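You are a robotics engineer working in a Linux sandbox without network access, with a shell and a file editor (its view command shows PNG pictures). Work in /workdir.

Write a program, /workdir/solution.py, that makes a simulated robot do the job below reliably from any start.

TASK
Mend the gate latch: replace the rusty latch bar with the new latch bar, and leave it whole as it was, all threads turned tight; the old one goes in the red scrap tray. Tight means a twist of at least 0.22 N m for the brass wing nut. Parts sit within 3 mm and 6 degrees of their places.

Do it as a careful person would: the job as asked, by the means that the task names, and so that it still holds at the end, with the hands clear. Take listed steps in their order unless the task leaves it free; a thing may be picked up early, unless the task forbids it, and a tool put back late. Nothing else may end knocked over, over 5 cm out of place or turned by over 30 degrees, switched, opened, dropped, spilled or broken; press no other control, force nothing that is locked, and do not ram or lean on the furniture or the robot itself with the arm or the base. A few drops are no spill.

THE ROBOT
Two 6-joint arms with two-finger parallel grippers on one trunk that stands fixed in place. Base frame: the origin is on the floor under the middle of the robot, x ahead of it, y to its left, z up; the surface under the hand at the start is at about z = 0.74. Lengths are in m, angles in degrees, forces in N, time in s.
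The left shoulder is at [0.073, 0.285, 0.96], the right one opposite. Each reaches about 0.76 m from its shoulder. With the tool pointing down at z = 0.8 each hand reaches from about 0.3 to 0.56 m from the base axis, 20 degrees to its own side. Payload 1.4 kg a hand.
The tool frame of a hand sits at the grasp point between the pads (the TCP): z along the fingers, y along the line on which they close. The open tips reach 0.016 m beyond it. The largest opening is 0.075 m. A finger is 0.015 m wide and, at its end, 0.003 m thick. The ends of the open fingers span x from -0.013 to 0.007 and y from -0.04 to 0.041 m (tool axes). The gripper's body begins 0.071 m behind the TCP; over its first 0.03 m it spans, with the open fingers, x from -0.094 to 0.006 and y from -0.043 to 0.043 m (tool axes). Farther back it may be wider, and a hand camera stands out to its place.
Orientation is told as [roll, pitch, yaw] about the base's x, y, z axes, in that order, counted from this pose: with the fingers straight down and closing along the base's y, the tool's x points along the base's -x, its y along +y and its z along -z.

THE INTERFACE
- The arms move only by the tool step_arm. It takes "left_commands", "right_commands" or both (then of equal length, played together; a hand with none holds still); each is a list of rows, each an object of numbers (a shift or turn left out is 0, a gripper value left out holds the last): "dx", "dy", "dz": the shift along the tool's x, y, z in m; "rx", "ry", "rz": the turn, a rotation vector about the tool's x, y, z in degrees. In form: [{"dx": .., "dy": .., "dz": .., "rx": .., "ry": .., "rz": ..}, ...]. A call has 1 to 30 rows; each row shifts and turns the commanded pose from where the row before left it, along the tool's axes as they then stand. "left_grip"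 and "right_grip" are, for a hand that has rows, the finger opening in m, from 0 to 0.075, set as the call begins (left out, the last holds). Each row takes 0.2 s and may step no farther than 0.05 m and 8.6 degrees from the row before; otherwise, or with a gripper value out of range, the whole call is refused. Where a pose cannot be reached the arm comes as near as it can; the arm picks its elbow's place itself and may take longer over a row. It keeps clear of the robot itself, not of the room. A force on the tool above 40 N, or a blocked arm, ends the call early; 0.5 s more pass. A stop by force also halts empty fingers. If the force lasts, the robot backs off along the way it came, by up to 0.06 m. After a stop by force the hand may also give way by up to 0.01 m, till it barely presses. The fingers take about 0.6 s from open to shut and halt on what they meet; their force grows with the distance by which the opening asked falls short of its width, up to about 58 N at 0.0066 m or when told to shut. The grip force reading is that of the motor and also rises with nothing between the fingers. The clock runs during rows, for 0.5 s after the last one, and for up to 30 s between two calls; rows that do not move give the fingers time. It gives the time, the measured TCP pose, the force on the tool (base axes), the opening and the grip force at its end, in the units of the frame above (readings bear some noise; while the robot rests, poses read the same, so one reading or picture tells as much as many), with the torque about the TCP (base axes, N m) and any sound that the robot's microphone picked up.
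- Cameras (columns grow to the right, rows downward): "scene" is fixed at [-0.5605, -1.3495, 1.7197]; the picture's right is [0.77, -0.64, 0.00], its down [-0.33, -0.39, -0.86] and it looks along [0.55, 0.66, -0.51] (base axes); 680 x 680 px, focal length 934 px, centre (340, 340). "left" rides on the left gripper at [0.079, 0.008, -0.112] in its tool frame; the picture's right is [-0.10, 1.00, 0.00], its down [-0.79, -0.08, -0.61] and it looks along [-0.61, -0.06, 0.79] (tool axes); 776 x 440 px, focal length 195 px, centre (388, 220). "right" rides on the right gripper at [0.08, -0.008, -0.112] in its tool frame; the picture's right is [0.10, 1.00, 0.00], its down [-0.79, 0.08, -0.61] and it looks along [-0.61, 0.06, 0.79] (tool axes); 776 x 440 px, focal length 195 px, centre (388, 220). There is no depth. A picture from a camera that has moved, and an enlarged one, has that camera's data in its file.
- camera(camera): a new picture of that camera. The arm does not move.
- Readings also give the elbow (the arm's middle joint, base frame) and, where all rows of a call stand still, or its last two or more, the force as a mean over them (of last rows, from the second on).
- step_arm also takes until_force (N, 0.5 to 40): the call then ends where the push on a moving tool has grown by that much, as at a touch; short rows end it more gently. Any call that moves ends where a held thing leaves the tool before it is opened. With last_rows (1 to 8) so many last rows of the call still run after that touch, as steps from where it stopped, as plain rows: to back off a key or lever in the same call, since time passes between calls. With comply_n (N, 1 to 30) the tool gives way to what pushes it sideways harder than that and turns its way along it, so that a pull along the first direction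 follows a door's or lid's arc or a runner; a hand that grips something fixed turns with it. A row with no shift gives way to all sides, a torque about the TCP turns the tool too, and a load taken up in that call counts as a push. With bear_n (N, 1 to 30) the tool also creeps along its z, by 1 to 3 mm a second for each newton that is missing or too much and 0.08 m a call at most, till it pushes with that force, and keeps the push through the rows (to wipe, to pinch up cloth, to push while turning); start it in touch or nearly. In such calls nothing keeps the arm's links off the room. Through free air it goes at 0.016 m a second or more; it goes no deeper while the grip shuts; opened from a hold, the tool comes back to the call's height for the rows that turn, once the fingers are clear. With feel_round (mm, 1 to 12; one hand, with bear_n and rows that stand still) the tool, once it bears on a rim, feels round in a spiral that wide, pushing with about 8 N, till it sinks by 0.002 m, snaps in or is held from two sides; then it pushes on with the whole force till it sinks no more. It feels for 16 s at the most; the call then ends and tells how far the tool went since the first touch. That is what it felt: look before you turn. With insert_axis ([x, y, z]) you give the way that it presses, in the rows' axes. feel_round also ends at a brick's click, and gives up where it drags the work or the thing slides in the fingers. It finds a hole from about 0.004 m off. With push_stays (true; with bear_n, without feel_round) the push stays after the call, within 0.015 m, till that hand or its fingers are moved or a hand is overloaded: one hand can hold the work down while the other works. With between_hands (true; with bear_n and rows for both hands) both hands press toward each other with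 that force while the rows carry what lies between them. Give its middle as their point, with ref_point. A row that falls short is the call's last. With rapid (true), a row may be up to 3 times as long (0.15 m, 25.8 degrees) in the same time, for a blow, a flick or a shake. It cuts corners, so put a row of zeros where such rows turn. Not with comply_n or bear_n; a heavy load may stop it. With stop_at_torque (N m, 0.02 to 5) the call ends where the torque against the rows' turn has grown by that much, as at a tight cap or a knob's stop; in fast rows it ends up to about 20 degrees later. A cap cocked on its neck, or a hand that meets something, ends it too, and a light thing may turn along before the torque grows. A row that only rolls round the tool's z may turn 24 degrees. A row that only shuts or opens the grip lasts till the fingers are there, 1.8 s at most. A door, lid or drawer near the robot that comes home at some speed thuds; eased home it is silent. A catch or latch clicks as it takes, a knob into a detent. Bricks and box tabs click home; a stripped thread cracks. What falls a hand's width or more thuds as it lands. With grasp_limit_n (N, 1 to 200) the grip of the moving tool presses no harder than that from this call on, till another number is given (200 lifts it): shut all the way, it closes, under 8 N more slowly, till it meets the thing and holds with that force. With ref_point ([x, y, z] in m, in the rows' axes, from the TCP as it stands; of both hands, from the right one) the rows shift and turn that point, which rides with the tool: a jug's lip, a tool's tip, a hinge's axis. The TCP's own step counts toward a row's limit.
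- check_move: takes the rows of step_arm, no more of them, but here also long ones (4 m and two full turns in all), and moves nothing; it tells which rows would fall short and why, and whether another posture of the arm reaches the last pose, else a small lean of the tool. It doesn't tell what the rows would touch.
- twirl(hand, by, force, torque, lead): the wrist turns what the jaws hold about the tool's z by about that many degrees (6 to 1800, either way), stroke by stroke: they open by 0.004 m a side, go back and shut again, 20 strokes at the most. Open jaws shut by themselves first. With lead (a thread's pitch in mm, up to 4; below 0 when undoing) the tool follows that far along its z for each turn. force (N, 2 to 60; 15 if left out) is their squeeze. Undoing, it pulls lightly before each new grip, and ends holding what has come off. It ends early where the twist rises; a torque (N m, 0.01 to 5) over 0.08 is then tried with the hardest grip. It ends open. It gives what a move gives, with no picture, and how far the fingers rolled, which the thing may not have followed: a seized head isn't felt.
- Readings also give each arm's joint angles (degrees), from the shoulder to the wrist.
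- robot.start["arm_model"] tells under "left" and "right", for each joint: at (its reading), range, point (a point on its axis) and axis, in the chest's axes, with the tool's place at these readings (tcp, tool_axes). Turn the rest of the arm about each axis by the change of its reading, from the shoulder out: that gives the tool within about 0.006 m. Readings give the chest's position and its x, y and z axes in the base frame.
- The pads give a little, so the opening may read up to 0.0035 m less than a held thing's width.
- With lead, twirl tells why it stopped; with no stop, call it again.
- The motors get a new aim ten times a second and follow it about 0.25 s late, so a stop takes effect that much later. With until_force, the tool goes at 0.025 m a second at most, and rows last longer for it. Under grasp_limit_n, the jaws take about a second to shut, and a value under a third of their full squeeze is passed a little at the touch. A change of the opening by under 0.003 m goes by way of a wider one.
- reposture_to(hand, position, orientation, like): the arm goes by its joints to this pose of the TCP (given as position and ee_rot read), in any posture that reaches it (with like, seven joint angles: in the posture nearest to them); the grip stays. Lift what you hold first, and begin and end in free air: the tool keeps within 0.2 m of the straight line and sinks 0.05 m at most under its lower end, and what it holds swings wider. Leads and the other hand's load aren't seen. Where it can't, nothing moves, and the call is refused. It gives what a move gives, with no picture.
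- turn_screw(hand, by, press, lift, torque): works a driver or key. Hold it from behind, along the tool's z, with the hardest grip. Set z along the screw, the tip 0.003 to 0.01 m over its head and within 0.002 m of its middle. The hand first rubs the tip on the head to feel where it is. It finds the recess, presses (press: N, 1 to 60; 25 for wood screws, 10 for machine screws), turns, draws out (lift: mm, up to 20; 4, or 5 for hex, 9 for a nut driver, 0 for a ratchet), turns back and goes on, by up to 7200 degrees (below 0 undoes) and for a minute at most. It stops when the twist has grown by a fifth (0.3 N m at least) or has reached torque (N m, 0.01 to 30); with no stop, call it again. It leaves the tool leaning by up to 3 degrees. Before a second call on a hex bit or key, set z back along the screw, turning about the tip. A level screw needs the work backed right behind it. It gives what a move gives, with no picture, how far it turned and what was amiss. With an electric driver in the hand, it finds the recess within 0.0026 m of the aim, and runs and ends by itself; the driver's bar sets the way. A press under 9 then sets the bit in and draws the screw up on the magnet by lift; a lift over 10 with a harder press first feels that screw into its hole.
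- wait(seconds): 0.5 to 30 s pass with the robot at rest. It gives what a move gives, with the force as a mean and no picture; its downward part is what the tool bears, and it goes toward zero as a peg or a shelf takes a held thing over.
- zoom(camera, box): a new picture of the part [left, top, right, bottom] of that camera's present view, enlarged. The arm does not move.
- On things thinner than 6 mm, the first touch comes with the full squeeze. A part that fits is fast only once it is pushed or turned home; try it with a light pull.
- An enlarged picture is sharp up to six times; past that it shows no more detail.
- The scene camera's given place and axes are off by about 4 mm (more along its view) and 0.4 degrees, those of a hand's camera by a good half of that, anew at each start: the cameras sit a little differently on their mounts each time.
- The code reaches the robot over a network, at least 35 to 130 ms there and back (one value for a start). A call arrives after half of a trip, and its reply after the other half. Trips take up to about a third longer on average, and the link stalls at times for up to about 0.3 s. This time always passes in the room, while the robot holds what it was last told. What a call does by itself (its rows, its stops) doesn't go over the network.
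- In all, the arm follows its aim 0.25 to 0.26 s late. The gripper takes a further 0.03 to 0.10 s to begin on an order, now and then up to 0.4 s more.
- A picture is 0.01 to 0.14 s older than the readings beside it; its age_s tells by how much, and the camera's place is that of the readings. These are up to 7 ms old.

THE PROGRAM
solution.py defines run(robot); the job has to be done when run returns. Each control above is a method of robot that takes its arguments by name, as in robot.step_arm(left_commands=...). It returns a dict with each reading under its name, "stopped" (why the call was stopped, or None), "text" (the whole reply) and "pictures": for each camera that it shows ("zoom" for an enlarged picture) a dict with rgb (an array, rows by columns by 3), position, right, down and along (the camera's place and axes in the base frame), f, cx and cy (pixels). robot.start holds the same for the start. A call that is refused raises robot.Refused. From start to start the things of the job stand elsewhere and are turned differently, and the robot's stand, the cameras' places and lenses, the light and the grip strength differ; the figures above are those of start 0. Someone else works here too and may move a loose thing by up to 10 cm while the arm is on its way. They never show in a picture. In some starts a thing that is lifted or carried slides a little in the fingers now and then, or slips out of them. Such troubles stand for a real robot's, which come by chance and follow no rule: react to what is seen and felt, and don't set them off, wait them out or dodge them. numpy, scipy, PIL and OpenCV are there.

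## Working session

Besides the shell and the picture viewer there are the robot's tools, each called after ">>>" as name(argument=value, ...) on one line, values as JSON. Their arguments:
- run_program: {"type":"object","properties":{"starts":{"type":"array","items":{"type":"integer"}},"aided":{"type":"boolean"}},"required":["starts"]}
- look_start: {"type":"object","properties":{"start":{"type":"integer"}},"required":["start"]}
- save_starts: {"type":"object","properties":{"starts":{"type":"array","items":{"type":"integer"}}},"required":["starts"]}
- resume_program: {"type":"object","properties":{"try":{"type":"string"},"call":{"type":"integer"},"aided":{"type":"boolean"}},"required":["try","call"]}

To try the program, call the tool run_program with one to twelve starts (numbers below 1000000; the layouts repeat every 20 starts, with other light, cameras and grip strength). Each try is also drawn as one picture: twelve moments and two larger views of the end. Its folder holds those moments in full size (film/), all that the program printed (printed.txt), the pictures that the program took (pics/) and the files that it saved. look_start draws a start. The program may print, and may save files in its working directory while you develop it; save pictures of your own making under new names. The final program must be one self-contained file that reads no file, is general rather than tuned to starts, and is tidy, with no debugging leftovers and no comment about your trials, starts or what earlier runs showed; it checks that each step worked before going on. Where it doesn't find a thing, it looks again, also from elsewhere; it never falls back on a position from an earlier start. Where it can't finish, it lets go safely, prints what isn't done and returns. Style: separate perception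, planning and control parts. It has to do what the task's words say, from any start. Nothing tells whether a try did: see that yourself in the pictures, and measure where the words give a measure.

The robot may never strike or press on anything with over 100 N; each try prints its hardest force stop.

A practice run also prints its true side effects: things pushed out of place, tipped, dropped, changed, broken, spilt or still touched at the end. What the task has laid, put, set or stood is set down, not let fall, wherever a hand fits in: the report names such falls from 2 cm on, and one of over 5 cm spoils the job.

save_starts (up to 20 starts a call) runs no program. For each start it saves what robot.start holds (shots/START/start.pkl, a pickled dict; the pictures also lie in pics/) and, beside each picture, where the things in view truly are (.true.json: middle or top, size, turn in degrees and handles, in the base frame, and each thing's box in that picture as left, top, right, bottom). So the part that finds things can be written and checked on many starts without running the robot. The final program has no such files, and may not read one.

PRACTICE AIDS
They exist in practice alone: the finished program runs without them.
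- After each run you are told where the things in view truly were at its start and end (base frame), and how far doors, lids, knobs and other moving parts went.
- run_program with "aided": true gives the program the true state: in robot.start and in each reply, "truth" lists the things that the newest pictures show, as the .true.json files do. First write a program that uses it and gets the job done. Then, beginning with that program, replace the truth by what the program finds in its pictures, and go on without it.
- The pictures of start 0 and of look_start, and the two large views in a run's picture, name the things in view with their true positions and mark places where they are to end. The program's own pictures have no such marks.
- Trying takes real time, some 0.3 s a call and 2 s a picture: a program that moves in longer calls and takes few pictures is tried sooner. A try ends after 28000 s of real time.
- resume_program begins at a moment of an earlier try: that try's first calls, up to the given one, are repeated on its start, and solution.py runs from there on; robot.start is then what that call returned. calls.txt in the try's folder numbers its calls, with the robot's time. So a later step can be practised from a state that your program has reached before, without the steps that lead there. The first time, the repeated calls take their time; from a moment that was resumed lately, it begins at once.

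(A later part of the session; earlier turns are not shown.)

```bash
cd /workdir && cat src/g_arm.py src/h_job.py
```

```text
# ======================================================================================
# Control
# ======================================================================================


class Arm:
    """One arm, driven in true poses: it makes up for its readings' errors and its friction."""

    FRICTION = np.array([0.2, 0.6, 0.38, 0.22, 0.17, 0.22]) * DEG
    STIFFNESS = np.array([80.0, 80.0, 80.0, 10.0, 10.0, 10.0])
    PLAY = 0.15 * DEG
    ROW = ("dx", "dy", "dz", "rx", "ry", "rz")

    def __init__(self, robot, side, calibration):
        self.robot, self.side, self.calibration = robot, side, calibration
        start = robot.start
        chest = frame(orthonormal(np.transpose(start["chest axes"])), start["chest position"])
        self.kinematics = Kinematics(start["arm_model"][side], chest)
        self._read(start)
        self.given_mount = inverse(self.read_pose) @ View(start["pictures"][side]).read_pose
        self.commanded = self.read_pose
        self.play, self.drive, self.sag = np.zeros(6), np.zeros(6), np.zeros(6)
        self.aim, self.thrust = self.pose, 0.0
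        self.held, self.in_hand, self.width = None, None, 0.0
        calibration.anchor(self)

    def _read(self, reply):
        def reading(name):
            return np.array(reply[f"{self.side}_{name}"], float)

        self.read_pose = hand_pose(reading("position"), reading("ee_rot"))
        listed = reading("joint angles")[Kinematics.JOINTS] * DEG
        self.joints, _ = self.kinematics.solve(self.read_pose, listed)
        self.opening = float(reading("opening"))
        self.force, self.torque = reading("wrist_force"), reading("ft_torque")

    @property
    def true_joints(self):
        return self.joints + self.calibration.joint_error(self.side, self.joints, self.play)

    @property
    def pose(self):
        return self.calibration.stand(self.side) @ self.kinematics.chain(self.true_joints)[0]

    @property
    def hold(self):
        """The grasp in which the held part now is."""
        return Grasp(inverse(self.in_hand), self.width)

    @property
    def lag(self):
        """How far the hand is above its aim."""
        return self.pose[2, 3] - self.aim[2, 3]

    def solve(self, poses, joints=None):
        """True joint angles for true poses, and whether these are reached."""
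        return self.kinematics.solve(inverse(self.calibration.stand(self.side)) @ poses, joints)

    def take_on(self, part):
        self.held, self.in_hand, self.width = part, inverse(self.pose) @ part.pose, self.opening

    def give_up(self):
        self.held, self.in_hand = None, None

    def _to_readings(self, true_joints, play):
        rough = true_joints - self.calibration.joint_error(self.side, true_joints, play)
        return true_joints - self.calibration.joint_error(self.side, rough, play)

    def _lead(self, joints):
        """How far the joints' aims have to lie beyond them, for friction, thrust and load."""
        force = self.thrust, 0.0, self.held.kind.weight if self.held else 0.0
        bending = self.kinematics.forward(joints)[1][:, :3] @ force / self.STIFFNESS
        return self.sag + bending + self.FRICTION * self.drive

    def _send(self, poses, grip=None):
        """Play commanded poses as one call."""
        rows, commanded = [], self.commanded
        for pose in poses:
            step = to_vector(inverse(commanded) @ pose)
            rows.append(np.r_[step[:3].round(4), (step[3:] / DEG).round(2)])
            commanded = commanded @ from_vector(rows[-1] * [1, 1, 1, DEG, DEG, DEG])
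        call = {f"{self.side}_commands": [dict(zip(self.ROW, row.tolist())) for row in rows]}
        if np.any(np.linalg.norm(np.reshape(rows, (-1, 2, 3)), axis=2) > (0.049, 8.5)):
            call["rapid"] = True
        if grip is not None:
            call[f"{self.side}_grip"] = float(grip)
        try:
            before, reply = self.joints, self.robot.step_arm(**call)
        except self.robot.Refused as refusal:
            self.aim = self.pose
            raise Trouble(f"the {self.side} arm refused to move: {refusal}") from refusal
        self._read(reply)
        self.commanded = commanded
        self.play = np.clip(self.play + (self.joints - before) / self.PLAY, -1, 1)
        if self.held:
            self.held.pose = self.pose @ self.in_hand
        short = reply["stopped"] or "out of reach" in reply["text"]
        if short:
            lead = 0.0 if reply["stopped"] else self._lead(self.joints)
            self.commanded, self.aim = self.kinematics.chain(self.joints + lead)[0], self.pose
        if self.held and (self.opening < 0.3 * self.width or "left the tool" in reply["text"]):
            name, self.aim = self.held.name, self.pose
            self.give_up()
            raise Trouble(f"the {name} has slipped out of the fingers")
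        if short:
            raise Trouble(f"the {self.side} arm fell short: {reply['stopped'] or 'out of reach'}")

    def follow(self, poses, grip=None):
        """Run through true poses, one a row."""
        path, reached = self.solve(np.array([self.aim] + poses))
        if not reached.all():
            raise Trouble(f"the {self.side} arm cannot reach that far")
        play, commands = self.play, []
        for step, joints in zip(np.diff(path, axis=0), path[1:]):
            play = np.clip(play + step / self.PLAY, -1, 1)
            self.drive = np.clip(self.drive + step / self.PLAY, -1, 1)
            commands.append(self._to_readings(joints, play) + self._lead(joints))
        self.aim, commanded = poses[-1], self.kinematics.chain(np.array(commands))[0]
        for first in range(0, len(commanded), 30):
            self._send(commanded[first:first + 30], grip)
        if len(poses) > 3:
            self.play = play

    def move(self, goals, grip=None, stride=0.03, swing=7.0):
        """Go along straight lines through free air, and learn how the joints sag."""
        self.follow(interpolate([self.aim] + goals, stride, swing), grip)
        aims, _ = self.kinematics.solve(self.commanded, self.joints)
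        self.sag += 0.15 * np.clip(aims - self.joints - self._lead(self.joints), -DEG, DEG)

    def settle(self, goal, tolerance, points=((0.0, 0.0, 0.0),), tries=5):
        """Nudge the joints against their friction till some points of the tool are at goal."""
        def miss():
            gaps = (apply(goal, points) - apply(self.pose, points)) * [1, 1, 0.6]
            return np.linalg.norm(gaps, axis=1).max()

        target, _ = self.solve(goal, self.true_joints)
        self.aim, urge, last = goal, np.zeros(6), np.zeros(6)
        for _ in range(tries):
            if miss() < tolerance:
                break
            error = np.clip(target - self.true_joints, -2 * DEG, 2 * DEG)
            urge = np.clip(urge + 0.6 * error * (last != 0), -DEG, DEG)
            self.drive, last = np.tanh(error / self.PLAY), error
            aims = self.joints + error + urge + self._lead(self.joints)
            self._send([self.kinematics.chain(aims)[0]])
        return miss()

    def shove(self, distance, most=20):
        """Push what the hand grips ahead, no harder than it takes and with so many N at most."""
        start, moved = self.pose, 0.0
        try:
            while moved < distance and self.thrust < most:
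                self.follow([shift(moved + 3 * MM) @ start])
                before, moved = moved, self.pose[0, 3] - start[0, 3]
                self.thrust += np.clip(1 - (moved - before) / (2.5 * MM), -2, 1)
        finally:
            self.thrust = 0.0
        self.follow([shift(moved) @ start])

    def grip(self, opening):
        self._send([self.commanded], opening)
class Worker:
    """Looking, taking and putting, with one arm at a time."""

    WIDE_OPEN = 0.075
    RUB = np.r_[circle(1.0 * MM, count=8), np.zeros((1, 2))]

    def __init__(self, robot):
        self.scene = Scene(robot)
        self.arms = {side: Arm(robot, side, self.scene.calibration) for side in Calibration.SIDES}
        self.planner = Planner(self.scene, self.arms)
        self.resting = set()
        self.lost = {self.scene.board}

    def travel(self, arm, goal, grip=None):
        """Bring a hand to a pose by a free way, after the other has made room."""
        for other in self.arms.values():
            if other is not arm:
                self.rest(other)
        self.resting.discard(arm)
        self.planner.active = arm
        self._go(arm, goal, grip)

    def rest(self, arm):
        if arm not in self.resting:
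            self._go(arm, Planner.RESTS[arm.side])
            self.resting.add(arm)

    def _go(self, arm, goal, grip=None):
        change, way = difference(goal, arm.aim), []
        if grip and grip < arm.opening - 3 * MM:
            arm.grip(grip)
        if np.linalg.norm(change[:2]) > 0.012 or np.linalg.norm(change[3:]) > 8 * DEG:
            opening = grip or arm.opening
            way, _ = self.planner.route(arm, arm.aim, goal, opening, arm.held, arm.in_hand)
        if arm.held:
            arm.move(way + [goal], stride=0.015, swing=6)
        else:
            arm.move(way + [goal], grip, stride=0.035, swing=12)

    def look(self, arm, wide=False):
        """A picture, by which the arm is corrected if it is over the board."""
        scene = self.scene
        view = scene.picture(arm, wide)
        offset = np.abs(apply(inverse(scene.board.pose), arm.pose[:3, 3])[:2])
        if np.all(offset < (0.2, 0.13)) and not scene.align(arm, view):
            if np.all(offset < (0.15, 0.055)):
                self.lost.add(scene.board)
                raise Trouble("the latch board is not where it was")
        return view

    def overlook(self, point, arms=None, yaw=0.0, height=0.9):
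        arm, pose = self.planner.vantage(point, arms, yaw, height)
        self.travel(arm, pose, self.WIDE_OPEN)
        return arm

    def find_board(self):
        """Look from high up for the board, and for the leaflet that stands behind it."""
        scene, arm = self.scene, self.arms["right"]
        for lookout in [None] * (scene.board.pose is None) + Planner.LOOKOUTS:
            if lookout is not None:
                self.travel(arm, lookout, self.WIDE_OPEN)
            view = scene.picture(arm, wide=True)
            glimpsed = scene.board not in self.lost or scene.glimpse_board(view)
            if glimpsed and scene.align(arm, view):
                self.lost.discard(scene.board)
                if scene.sight_leaflet(view) > 1:
                    break
        if scene.board in self.lost:
            raise Trouble("the latch board is nowhere to be seen")

    def find(self, thing):
        """Search for a thing where it was, from several sides, and then all over the table."""
        scene, best = self.scene, 0.0
        if thing is scene.board:
            return self.find_board()
        near = [] if thing.pose is None else [(thing.middle, yaw) for yaw in (0, 70, -70)]
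        anywhere = [(scene.board.middle + (x, y, 0), 0)
                    for x in (0, 0.12, -0.1) for y in (0, -0.3, 0.27, -0.15, 0.14)]
        for count, (point, yaw) in enumerate(near + anywhere, 1):
            arm = self.overlook(point, yaw=yaw)
            for wide in (False, True):
                view, least = self.look(arm, wide), max(best, Scene.LIKELY)
                best = max(best, scene.seek(view, thing, shift(*point), 0.15 + 0.15 * wide, least))
                if best > Scene.SURE or (best and wide and count >= len(near)):
                    return self.lost.discard(thing)
        raise Trouble(f"the {thing.name} is nowhere to be seen")

    def hover(self, arm, part, grasp, opening):
        """Go over a part and measure it. Tells whether it lies much as it was thought to."""
        thought = part.pose
        self.travel(arm, raised(thought @ grasp.pose, Planner.HOVER), opening)
        if not self.scene.measure(self.look(arm), part):
            raise Trouble(f"the {part.name} is not where it was")
        return apart(thought, part.pose, part.kind.solid.extremes) < 3 * part.kind.coarseness * MM

    def close_in(self, arm, part, grasp):
        """Lower the open fingers round a part that has just been measured, and shut them."""
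        goal = part.pose @ grasp.pose
        arm.move([raised(goal, 22 * MM), goal], stride=0.008)
        if arm.lag > 5 * MM or not self.scene.measure(self.look(arm), part, spread(1.5, 1, 1, 2)):
            raise Trouble(f"the {part.name} is not between the fingers")
        arm.settle(part.pose @ grasp.pose, 1.0 * MM, tries=3)
        self.shut(arm, part, grasp)

    def shut(self, arm, part, grasp):
        arm.grip(0.0)
        if not max(1 * MM, grasp.width - 4.5 * MM) < arm.opening < grasp.width + 2.5 * MM:
            raise Trouble(f"the fingers have not got the {part.name}")

    def grab(self, part, targets, arms=None, grasps=None):
        """Grip a part so that it can go to one of the targets(part), and return the plan.

        Where no one grasp serves, the part is first moved to a better place."""
        def onward():
            return self.planner.transfer(part, targets(part), arms, grasps)

        for _ in range(5):
            plan = direct = onward()
            if not direct:
                relays = self.planner.relay_spots(part, onward)
                plan = self.planner.transfer(part, relays)
            if not plan:
                raise Trouble(f"no arm has room to take the {part.name}")
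            if self.hover(plan.arm, part, plan.grasp, plan.grasp.opening):
                self.close_in(plan.arm, part, plan.grasp)
                plan.arm.take_on(part)
                if direct:
                    return plan
                self.lift(plan.arm)
                self.put(plan.arm, relays)
        raise Trouble(f"the {part.name} does not stay put")

    def lift(self, arm):
        """Raise the held part, straight off the studs if it is among them."""
        part, start = arm.held, arm.aim
        lowest = apply(part.pose, part.kind.solid.extremes)[:, 2].min() - TABLE
        top = raised(start, 12 * MM + max(0.0, STUD_TOP - lowest) * (lowest > WOOD + 5 * MM))
        for goal in interpolate([start, top], 0.02):
            arm.follow(interpolate([arm.aim, goal], 0.005))
            if arm.lag < -(8 + part.kind.weight) * MM:
                with contextlib.suppress(Trouble):
                    self.check_hold(arm)
                    if not self.scene.on_stud(part):
                        continue
                arm.follow(interpolate([arm.aim, start], 0.005))
                raise Trouble(f"the {part.name} is caught")
        self.check_hold(arm)

    def check_hold(self, arm):
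        """Measure how the held part sits in the fingers."""
        if not self.scene.measure_held(self.look(arm), arm):
            raise Trouble(f"the {arm.held.name} has shifted in the fingers")
        arm.in_hand = inverse(arm.pose) @ arm.held.pose

    def bring(self, arm, targets, height):
        """Carry the held part to so high over the best of some targets, and return that."""
        plan = self.planner.transfer(arm.held, targets, [arm], [arm.hold])
        if not plan:
            raise Trouble(f"there is no room to put the {arm.held.name} down")
        self.travel(arm, raised(plan.target @ arm.hold.pose, height))
        return plan.target

    def press_down(self, arm, goal, farthest=16):
        """Lower the hand to goal, and on till what it holds bears on something."""
        for depth in np.arange(3, farthest, 2) * MM:
            arm.follow(interpolate([arm.aim, raised(goal, -depth)], 0.003))
            if arm.lag > 2.2 * MM:
                return
        raise Trouble(f"the {arm.held.name} has not touched down")

    def let_go(self, arm, opening=None):
        """Open the fingers where they are and draw them up."""
        arm.give_up()
        arm.follow([arm.pose])
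        arm.grip(opening or min(self.WIDE_OPEN, arm.opening + 12 * MM))
        arm.move([raised(arm.aim, np.clip(0.9 - arm.aim[2, 3], 0, Planner.HOVER))], stride=0.01)

    def put(self, arm, targets):
        """Set the held part down at the best of some targets, and see how it lies."""
        part, target = arm.held, self.bring(arm, targets, 12 * MM)
        with contextlib.suppress(Trouble):
            self.check_hold(arm)
        self.press_down(arm, target @ arm.hold.pose)
        self.let_go(arm)
        view = self.look(arm)
        if not (self.scene.measure(view, part) or self.scene.seek(view, part, shift(*part.middle), 0.05)):
            raise Trouble(f"the {part.name} does not lie where it was put")

    def move_part(self, part, targets):
        arm = self.grab(part, targets).arm
        self.lift(arm)
        self.put(arm, targets(part))

    def over_seat(self, arm, height, yaw=0.0, aside=(0.0, 0.0)):
        """The tool's pose that has the held part so high over its seat."""
        return self.scene.seat(arm.held) @ planar(*aside, height, yaw) @ arm.hold.pose

    def need_room(self, arm, poses):
        if self.planner.room(arm, poses, arm.opening, arm.held).min() < -0.2:
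            raise Trouble(f"the {arm.held.name} sits too far askew in the fingers")

    def work_down(self, arm, height, slack, yaw=0.0):
        """Lower the held part along its studs till it is within slack of a height over its seat.

        Where it sticks, it is rubbed round toward the studs' axes. Tells whether it got there."""
        part, scene = arm.held, self.scene
        holes, aside = np.array(part.kind.holes) * MM, np.zeros(2)
        way = interpolate([arm.aim, self.over_seat(arm, height, yaw)], 1.5 * MM)
        for _ in range(6):
            self.need_room(arm, [raised(way[-1], slack)])
            arm.follow(way)
            self.check_hold(arm)
            seen = apply(scene.from_seat(part), holes)
            if scene.on_stud(part) and seen[:, 2].max() < height + slack:
                return True
            aside = np.clip(aside - 0.8 * seen[:, :2].mean(axis=0), -4 * MM, 4 * MM)
            way = [self.over_seat(arm, height, yaw, aside + step) for step in self.RUB]
        return False

    def thread_on(self, arm, sink, yaw=0.0):
        """Bring the held part's holes onto their studs, and so far below the tops of these."""
        part = arm.held
        mouth, holes = STUD_TOP - part.seat[2, 3], np.array(part.kind.holes) * MM
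        self.need_room(arm, [self.over_seat(arm, mouth + 10 * MM, yaw)])
        self.travel(arm, self.over_seat(arm, mouth + 10 * MM, yaw))
        for _ in range(3):
            self.check_hold(arm)
            way = [self.over_seat(arm, mouth + height * MM, yaw) for height in (4, 2)]
            self.need_room(arm, way)
            arm.move(way, stride=0.004)
            self.check_hold(arm)
            arm.settle(self.over_seat(arm, mouth + MM, yaw), 0.5 * MM, apply(arm.in_hand, holes))
            if self.work_down(arm, mouth - 5.5 * MM, 5.5 * MM - sink, yaw):
                return
            arm.move([raised(arm.aim, 15 * MM)], stride=0.004)
        raise Trouble(f"the {part.name} does not go onto its stud")

    def recover(self):
        """Set down whatever a hand still holds, let go and back off."""
        for arm in set(self.arms.values()) - self.resting:
            with contextlib.suppress(Trouble):
                if arm.held and not self.scene.on_stud(arm.held):
                    spots = self.planner.free_spots(arm.held)
                    if arm.held is self.scene.rusty_bar:
                        spots += self.planner.tray_spots(arm.held)
                    self.put(arm, spots)
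                    continue
            with contextlib.suppress(Trouble):
                if arm.held:
                    self.press_down(arm, arm.aim, farthest=200)
            with contextlib.suppress(Trouble):
                self.let_go(arm)
```

```bash
cd /workdir && cat src/i_job.py; cat exp4.py
```

```text
class NutWorker(Worker):
    """Undoing and tightening wing nuts, stroke by stroke."""

    FREE_HEIGHT = TABLE + STUD_TOP - 3 * MM
    TWIST = 0.38
    TWIST_AT_A_SLIP = 0.27
    TWIST_PER_DEGREE = 0.021
    MOST_TURNS = 10

    def __init__(self, robot):
        super().__init__(robot)
        self.tight = set()

    def plan_turning(self, nut):
        plan = self.planner.turning(nut)
        if not plan:
            raise Trouble(f"no arm has room to turn the {nut.name}")
        return plan

    def regrip(self, nut, plan, undoing):
        """The grasp on a nut that leaves the longest stroke, and the hand's yaw for it."""
        wings = yaw_of(self.scene.from_seat(nut))
        if undoing:
            yaw = plan.low + (wings + 90 - plan.low) % plan.period
        else:
            yaw = plan.high - (plan.high - wings - 90) % plan.period
        return nut_grasp(yaw - wings, plan.lean), yaw

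    def swing(self, nut, plan, yaws, heights, grip=None):
        """Turn the hand round a nut's stud between two yaws and two heights over the seat."""
        steps = np.linspace(*np.transpose([yaws, heights]), int(abs(yaws[1] - yaws[0]) / 15) + 2)
        plan.arm.follow([raised(self.scene.seat(nut), height) @ nut_grasp(yaw, plan.lean).pose
                         for yaw, height in steps[1:]], grip)

    def stroke(self, nut, plan, start, end, press=0.0):
        """Turn the gripped nut along its thread."""
        rise, height = PITCH * (end - start) / 360, self.scene.from_seat(nut)[2, 3] - press
        width = plan.arm.opening
        self.swing(nut, plan, (start, end), (height, height + rise))
        nut.pose = nut.pose @ planar(0, 0, rise, end - start)
        if abs(plan.arm.opening - width) > 2 * MM:
            raise Trouble(f"the fingers have slipped off the {nut.name}")

    def centre_on_stud(self, nut, height):
        nut.pose = self.scene.seat(nut) @ planar(0, 0, height, yaw_of(self.scene.from_seat(nut)))

    def measure_on_stud(self, arm, nut):
        """Measure a nut on its stud and return its height over the seat."""
        scene, view = self.scene, self.look(arm)
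        expected = scene.from_seat(nut)[2, 3]
        if not scene.measure(view, nut, spread(0.7, 1, 1.5, 8)):
            raise Trouble(f"the {nut.name} is not as it was left")
        self.centre_on_stud(nut, (expected + scene.from_seat(nut)[2, 3]) / 2)
        return scene.from_seat(nut)[2, 3]

    def grip_on_stud(self, nut, plan, undoing):
        """Come down on a nut that is on its stud and grip it. Returns the hand's yaw."""
        grasp, yaw = self.regrip(nut, plan, undoing)
        before = yaw_of(nut.pose)
        if not self.hover(plan.arm, nut, grasp, Planner.ROUND_THE_WINGS):
            raise Trouble(f"the {nut.name} has moved")
        self.close_in(plan.arm, nut, grasp)
        self.centre_on_stud(nut, self.scene.from_seat(nut)[2, 3])
        return yaw + wrap(yaw_of(nut.pose) - before)

    def grip_anew(self, nut, plan, yaw, undoing):
        """Open, swing back and grip the nut again. Returns the hand's yaw."""
        arm, height = plan.arm, self.scene.from_seat(nut)[2, 3]
        self.swing(nut, plan, (yaw, yaw), (height, height), Planner.ROUND_THE_WINGS)
        grasp, start = self.regrip(nut, plan, undoing)
        self.swing(nut, plan, (yaw, start), (height, height))
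        before = yaw_of(nut.pose)
        self.measure_on_stud(arm, nut)
        change = wrap(yaw_of(nut.pose) - before)
        if abs(change) > 2:
            arm.move([nut.pose @ grasp.pose])
        arm.settle(nut.pose @ grasp.pose, 1.5 * MM, tries=2)
        self.shut(arm, nut, grasp)
        return start + change

    def comes_off(self, arm, nut):
        """Pull lightly on a gripped nut near the top of its stud. If it follows, keep it."""
        aim, before, resting = arm.aim, arm.pose[2, 3], nut.pose
        arm.take_on(nut)
        arm.follow([raised(aim, before - aim[2, 3] + lift * MM) for lift in (2.5, 5)])
        if arm.pose[2, 3] - before > 2.8 * MM:
            return True
        arm.follow([aim])
        arm.give_up()
        nut.pose = resting
        return False

    def unscrew(self, nut):
        """Undo a nut and lay it aside."""
        plan = self.plan_turning(nut)
        arm, yaw = plan.arm, self.grip_on_stud(nut, plan, undoing=True)
        self.tight.discard(nut)
        for _ in range(self.MOST_TURNS * 360 // plan.period):
            self.stroke(nut, plan, yaw, plan.high)
            if nut.pose[2, 3] > self.FREE_HEIGHT and self.comes_off(arm, nut):
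                self.lift(arm)
                return self.put(arm, self.planner.free_spots(nut))
            yaw = self.grip_anew(nut, plan, plan.high, undoing=True)
        raise Trouble(f"the {nut.name} does not come off")

    def fetch(self, nut, plan):
        """Pick a nut up in a grasp that serves for turning it."""
        def on_its_stud(_):
            return [(self.scene.seat(nut) @ planar(0, 0, 12 * MM, plan.high - yaw), 0.0) for yaw in yaws]

        yaws = range(0, 360, 90)
        self.grab(nut, on_its_stud, [plan.arm], [nut_grasp(yaw, plan.lean) for yaw in yaws])
        self.lift(plan.arm)

    def start_thread(self, nut, plan):
        """Turn the held nut onto its stud, pressing lightly, till it holds against a pull."""
        arm, scene, span = plan.arm, self.scene, plan.high - plan.low - 4
        for _ in range(3):
            yaw = plan.low + span - hand_angles(arm.hold.pose)[2]
            self.thread_on(arm, 0.5 * MM, yaw)
            height = scene.from_seat(nut)[2, 3]
            way = [self.over_seat(arm, height - 3 * MM - PITCH * angle / 360, yaw - angle)
                   for angle in np.linspace(0, span, int(span / 8) + 2)]
            self.need_room(arm, way)
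            arm.follow(way)
            if not self.comes_off(arm, nut):
                return self.centre_on_stud(nut, height - PITCH * span / 360)
        raise Trouble(f"the {nut.name} does not catch its thread")

    def turn_home(self, nut, plan, yaw, drags):
        """One stroke, in short steps once the nut is nearly down. Tells whether it got tight.

        drags collects what the wrist reads while the nut runs free."""
        twists = [0.26]
        while yaw > plan.low + 1:
            free_run = (self.scene.from_seat(nut)[2, 3] - 1.4 * MM) / PITCH * 360
            angle = max(free_run, (self.TWIST + 0.08 - max(twists[-1], 0.0)) / self.TWIST_PER_DEGREE)
            start, yaw = yaw, max(plan.low, yaw - angle)
            self.stroke(nut, plan, start, yaw, press=1 * MM)
            if free_run > 270:
                drags.append(plan.arm.torque[2])
                continue
            twists.append(plan.arm.torque[2] - max(0.05, np.median(drags)))
            if twists[-1] > self.TWIST or min(twists[-3:]) > self.TWIST_AT_A_SLIP:
                return True
        return False

    def screw_tight(self, nut):
        """Put a nut on and turn it till the twist is well over what counts as tight."""
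        plan, drags = self.plan_turning(nut), [0.1]
        arm, yaw = plan.arm, None
        if self.scene.on_stud(nut):
            yaw = self.grip_on_stud(nut, plan, undoing=False)
            self.comes_off(arm, nut)
        else:
            self.fetch(nut, plan)
        if arm.held:
            self.start_thread(nut, plan)
            yaw = self.grip_anew(nut, plan, plan.low, undoing=False)
        for _ in range(self.MOST_TURNS * 360 // plan.period):
            if self.turn_home(nut, plan, yaw, drags):
                self.tight.add(nut)
                self.let_go(arm, Planner.ROUND_THE_WINGS)
                if self.measure_on_stud(arm, nut) > 2 * MM:
                    self.unscrew(nut)
                return
            yaw = self.grip_anew(nut, plan, plan.low, undoing=False)
        raise Trouble(f"the {nut.name} does not get tight")


class Mender(NutWorker):
    """The job: it always does next what the places of the parts show to be missing."""

    ATTEMPTS = 7
    SEARCHES = 3
    SLIDE = 18 * MM
    SURVEY_VIEWS = ((0, 0.92, 1.0), (60, 0.87, 0.6), (-60, 0.87, 0.8), (0, 0.95, 1.0))

    def __init__(self, robot):
        super().__init__(robot)
        self.surveyed, self.room_made, self.unchecked = False, False, set()

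    def survey(self, board):
        """Let each arm learn its errors from several views of the board, and look round."""
        scene = self.scene
        for side, thing, end in (("left", scene.tray, -0.12), ("right", scene.new_bar, 0.1)):
            arm, sightings = self.arms[side], 0
            for yaw, height, share in self.SURVEY_VIEWS:
                self.overlook(apply(board.pose, (end * share, 0, 0)), [arm], yaw, height)
                views = (scene.picture(arm, wide) for wide in (False, True))
                sightings += any(scene.align(arm, view) for view in views)
            if sightings < 3:
                raise Trouble(f"the {side} camera does not make out the latch board")
            view = self.look(arm, wide=True)
            scene.sight_leaflet(view)
            if scene.seek(view, thing, arm.pose, 0.4) < Scene.SURE:
                self.lost.add(thing)
        self.surveyed = True

    def make_room(self, board):
        """Slide the board by the bar's knob a little way from the robot, and find it again."""
        bar, ahead = self.scene.rusty_bar, shift(self.SLIDE)
        arm = self.grab(bar, lambda _: [(ahead @ bar.pose, 0.0)]).arm
        arm.give_up()
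        self.room_made = True
        arm.shove(self.SLIDE)
        self.let_go(arm)
        self.lost |= {board, bar}

    def set_upright(self, part):
        self.move_part(part, self.planner.righting_spots)

    def lay_aside(self, part):
        self.move_part(part, self.planner.free_spots)

    def scrap(self, bar):
        """Lay the bar in the tray, which is looked for before the bar is taken and on arrival."""
        scene, spots = self.scene, self.planner.tray_spots
        self.find(scene.tray)
        if scene.in_tray(bar):
            return
        arm = self.grab(bar, spots).arm
        self.lift(arm)
        self.bring(arm, spots(bar), 45 * MM)
        self.check_hold(arm)
        if not scene.seek(self.look(arm, wide=True), scene.tray, scene.tray.pose, 0.15, 0.6):
            raise Trouble("the scrap tray is not where it was")
        self.bring(arm, spots(bar), 40 * MM)
        self.put(arm, spots(bar))

    def fit(self, part):
        """Lay a part over its studs and down on its seat, or straighten it there."""
        def seats(_):
            return [(scene.seat(part) @ turn(z=yaw), 2.0 * bool(yaw))
                    for yaw in range(0, 360, part.kind.symmetry)]

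        scene, symmetry = self.scene, part.kind.symmetry
        plan = self.grab(part, seats)
        arm, yaw = plan.arm, yaw_of(inverse(scene.seat(part)) @ plan.target)
        part.pose = part.pose @ turn(z=-symmetry * round(yaw / symmetry))
        arm.take_on(part)
        astray = apart(part.pose, scene.seat(part), part.kind.solid.extremes)
        if astray > 0.025 or not scene.on_stud(part):
            self.lift(arm)
            self.thread_on(arm, 3 * MM)
        for height in np.arange(1.5 * MM, max(scene.from_seat(part)[2, 3], 2 * MM), 7 * MM)[::-1]:
            if not self.work_down(arm, height, 3 * MM):
                raise Trouble(f"the {part.name} sticks on its stud")
        self.press_down(arm, self.over_seat(arm, 0.0))
        self.let_go(arm)
        self.unchecked |= {part, scene.new_bar}
        if not scene.measure(self.look(arm), part):
            raise Trouble(f"the {part.name} does not lie where it was put")

    def fasten(self, nut):
        self.screw_tight(nut)
        if self.tight == set(self.scene.nuts):
            self.unchecked = {self.scene.new_bar, self.scene.rosette, self.scene.strap}

    def inspect(self, part):
        """Measure a fitted part again, from more sides if it does not seem to be in its place."""
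        scene, seen = self.scene, False
        self.unchecked.discard(part)
        for yaw in (0, 50, -50):
            view = self.look(self.overlook(part.middle, yaw=yaw, height=0.865))
            seen |= scene.measure(view, part, spread(1.5, 0.4, 0.5, 3), least=0.6)
            if seen and scene.seated(part):
                return
        if not seen:
            raise Trouble(f"the {part.name} is not as it was left")

    def steps(self):
        """What is still to be done, in its order."""
        scene = self.scene
        fittings = [scene.new_bar, scene.rosette, scene.strap]
        yield from ((self.find, thing) for thing in [scene.board, scene.tray] + scene.parts
                    if thing in self.lost)
        if not self.surveyed:
            yield self.survey, scene.board
        scrapped = scene.in_tray(scene.rusty_bar)
        yield from ((self.set_upright, part) for part in scene.parts[scrapped:]
                    if tilt_of(part.pose) > 45)
        if not scrapped:
            if not self.room_made and any(map(self.planner.cramped, scene.nuts)):
                yield self.make_room, scene.board
            for part in scene.nuts + [scene.strap, scene.rosette]:
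                if part.kind is NUT and scene.on_stud(part):
                    yield self.unscrew, part
                if not self.planner.lies_aside(part):
                    yield self.lay_aside, part
            yield self.scrap, scene.rusty_bar
        for part in fittings:
            if not scene.seated(part):
                yield from ((self.unscrew, nut) for nut in scene.nuts_on(part))
                yield self.fit, part
        yield from ((self.inspect, part) for part in fittings if part in self.unchecked)
        yield from ((self.fasten, nut) for nut in scene.nuts if nut not in self.tight)

    def shortcomings(self):
        scene = self.scene
        if not self.surveyed or scene.tray.pose is None or scene.new_bar.pose is None:
            return ["the job is not begun"]
        return (["the rusty bar is not in the scrap tray"] * (not scene.in_tray(scene.rusty_bar))
                + [f"the {part.name} is not in its place" for part in scene.parts[1:]
                   if part in self.lost or not scene.seated(part)]
                + [f"the {nut.name} is not tight" for nut in scene.nuts if nut not in self.tight])

    def attempt(self, action, thing):
        """Do one step. If it fails, free the hands and have its thing looked for again."""
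        try:
            action(thing)
        except Trouble as trouble:
            print(f"Setback: {trouble}.")
            self.planner.mishaps.append((self.planner.active.side, self.planner.active.aim))
            self.recover()
            self.lost.add(thing)

    def mend(self):
        for arm in self.arms.values():
            self.scene.calibrate_mount(arm)
        attempts = collections.Counter()
        while step := next(self.steps(), None):
            action, thing = step
            attempts[step] += 1
            if attempts[step] > (self.SEARCHES if action == self.find else self.ATTEMPTS):
                break
            self.attempt(action, thing)
            if thing not in self.lost:
                attempts[self.find, thing] = 0
        for arm in self.arms.values():
            with contextlib.suppress(Trouble):
                self.rest(arm)
        missing = self.shortcomings()
        print(f"Not done: {'; '.join(missing)}." if missing else "The gate latch is mended.")


def run(robot):
    Mender(robot).mend()
_rng = np.random.default_rng(); _drop = []
_follow = Arm.follow
def _f(a, poses, grip=None):
    if a.held and _drop and len(poses) > 6:
        _drop.clear(); k = int(_rng.integers(3, len(poses) - 2 if a.held.kind is NUT else 7)); name = a.held.name
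        _follow(a, poses[:k]); a.give_up()
        with contextlib.suppress(Trouble): _follow(a, poses[k:k + 2], a.opening + .012)
        say('DROPPED', name); raise Trouble('drop')
    _follow(a, poses, grip)
Arm.follow = _f
def settle_part(m, part):
    sc = m.scene; seq = []
    for _ in range(9):
        if sc.board in m.lost: step = m.find, sc.board
        elif part in m.lost: step = m.find, part
        elif tilt_of(part.pose) > 45: step = m.set_upright, part
        elif part.kind is NUT and sc.on_stud(part): step = m.unscrew, part
        elif not m.planner.lies_aside(part): step = m.lay_aside, part
        else: return ''.join(seq) + '=OK'
        m.attempt(*step); seq.append(step[0].__name__[0] + (f'{tilt_of(part.pose):.0f}' if part not in m.lost else '!'))
        if seq[-2:] == ['f!', 'f!']: break
    return ''.join(seq) + '=BAD'
def go(m):
    global _rng
    sc = m.scene; _rng = np.random.default_rng(int(abs(m.arms['left'].read_pose[:3, 3].sum()) * 1e5)); res = []
    import io
    with contextlib.redirect_stdout(io.StringIO()):
        for a in m.arms.values(): sc.calibrate_mount(a)
        nut = sc.nuts[0]
        for _ in range(12):
            m.attempt(*next(m.steps()))
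            if nut not in m.lost and m.surveyed and m.planner.lies_aside(nut): break
        for part, n in ((nut, 5), (sc.new_bar, 2)):
            for i in range(n):
                def carry(part):
                    tg = [(raised(sc.seat(part if part is not nut else sc.nuts[1 + i % 2]), .04), 0.)]
                    arm = m.grab(part, lambda _: tg).arm; m.lift(arm); _drop.append(1); m.bring(arm, [(raised(tg[0][0], -.0), 0.)], 0)
                    raise Trouble('no drop')
                if part is nut:
                    def carry(part):
                        def far(_):
                            s = [x for x in m.planner.free_spots(part) if apart(x[0], part.pose) > .08]
                            return [(x[0], 0.) for x in s]
                        arm = m.grab(part, far).arm; tg = far(part); m.lift(arm); _drop.append(1); m.put(arm, tg)
                m.attempt(carry, part); _drop.clear()
                res.append(settle_part(m, part)); say('RESULT', res[-1])
                if 'BAD' in res[-1]: break
            res.append('|')
    print(*res)
```

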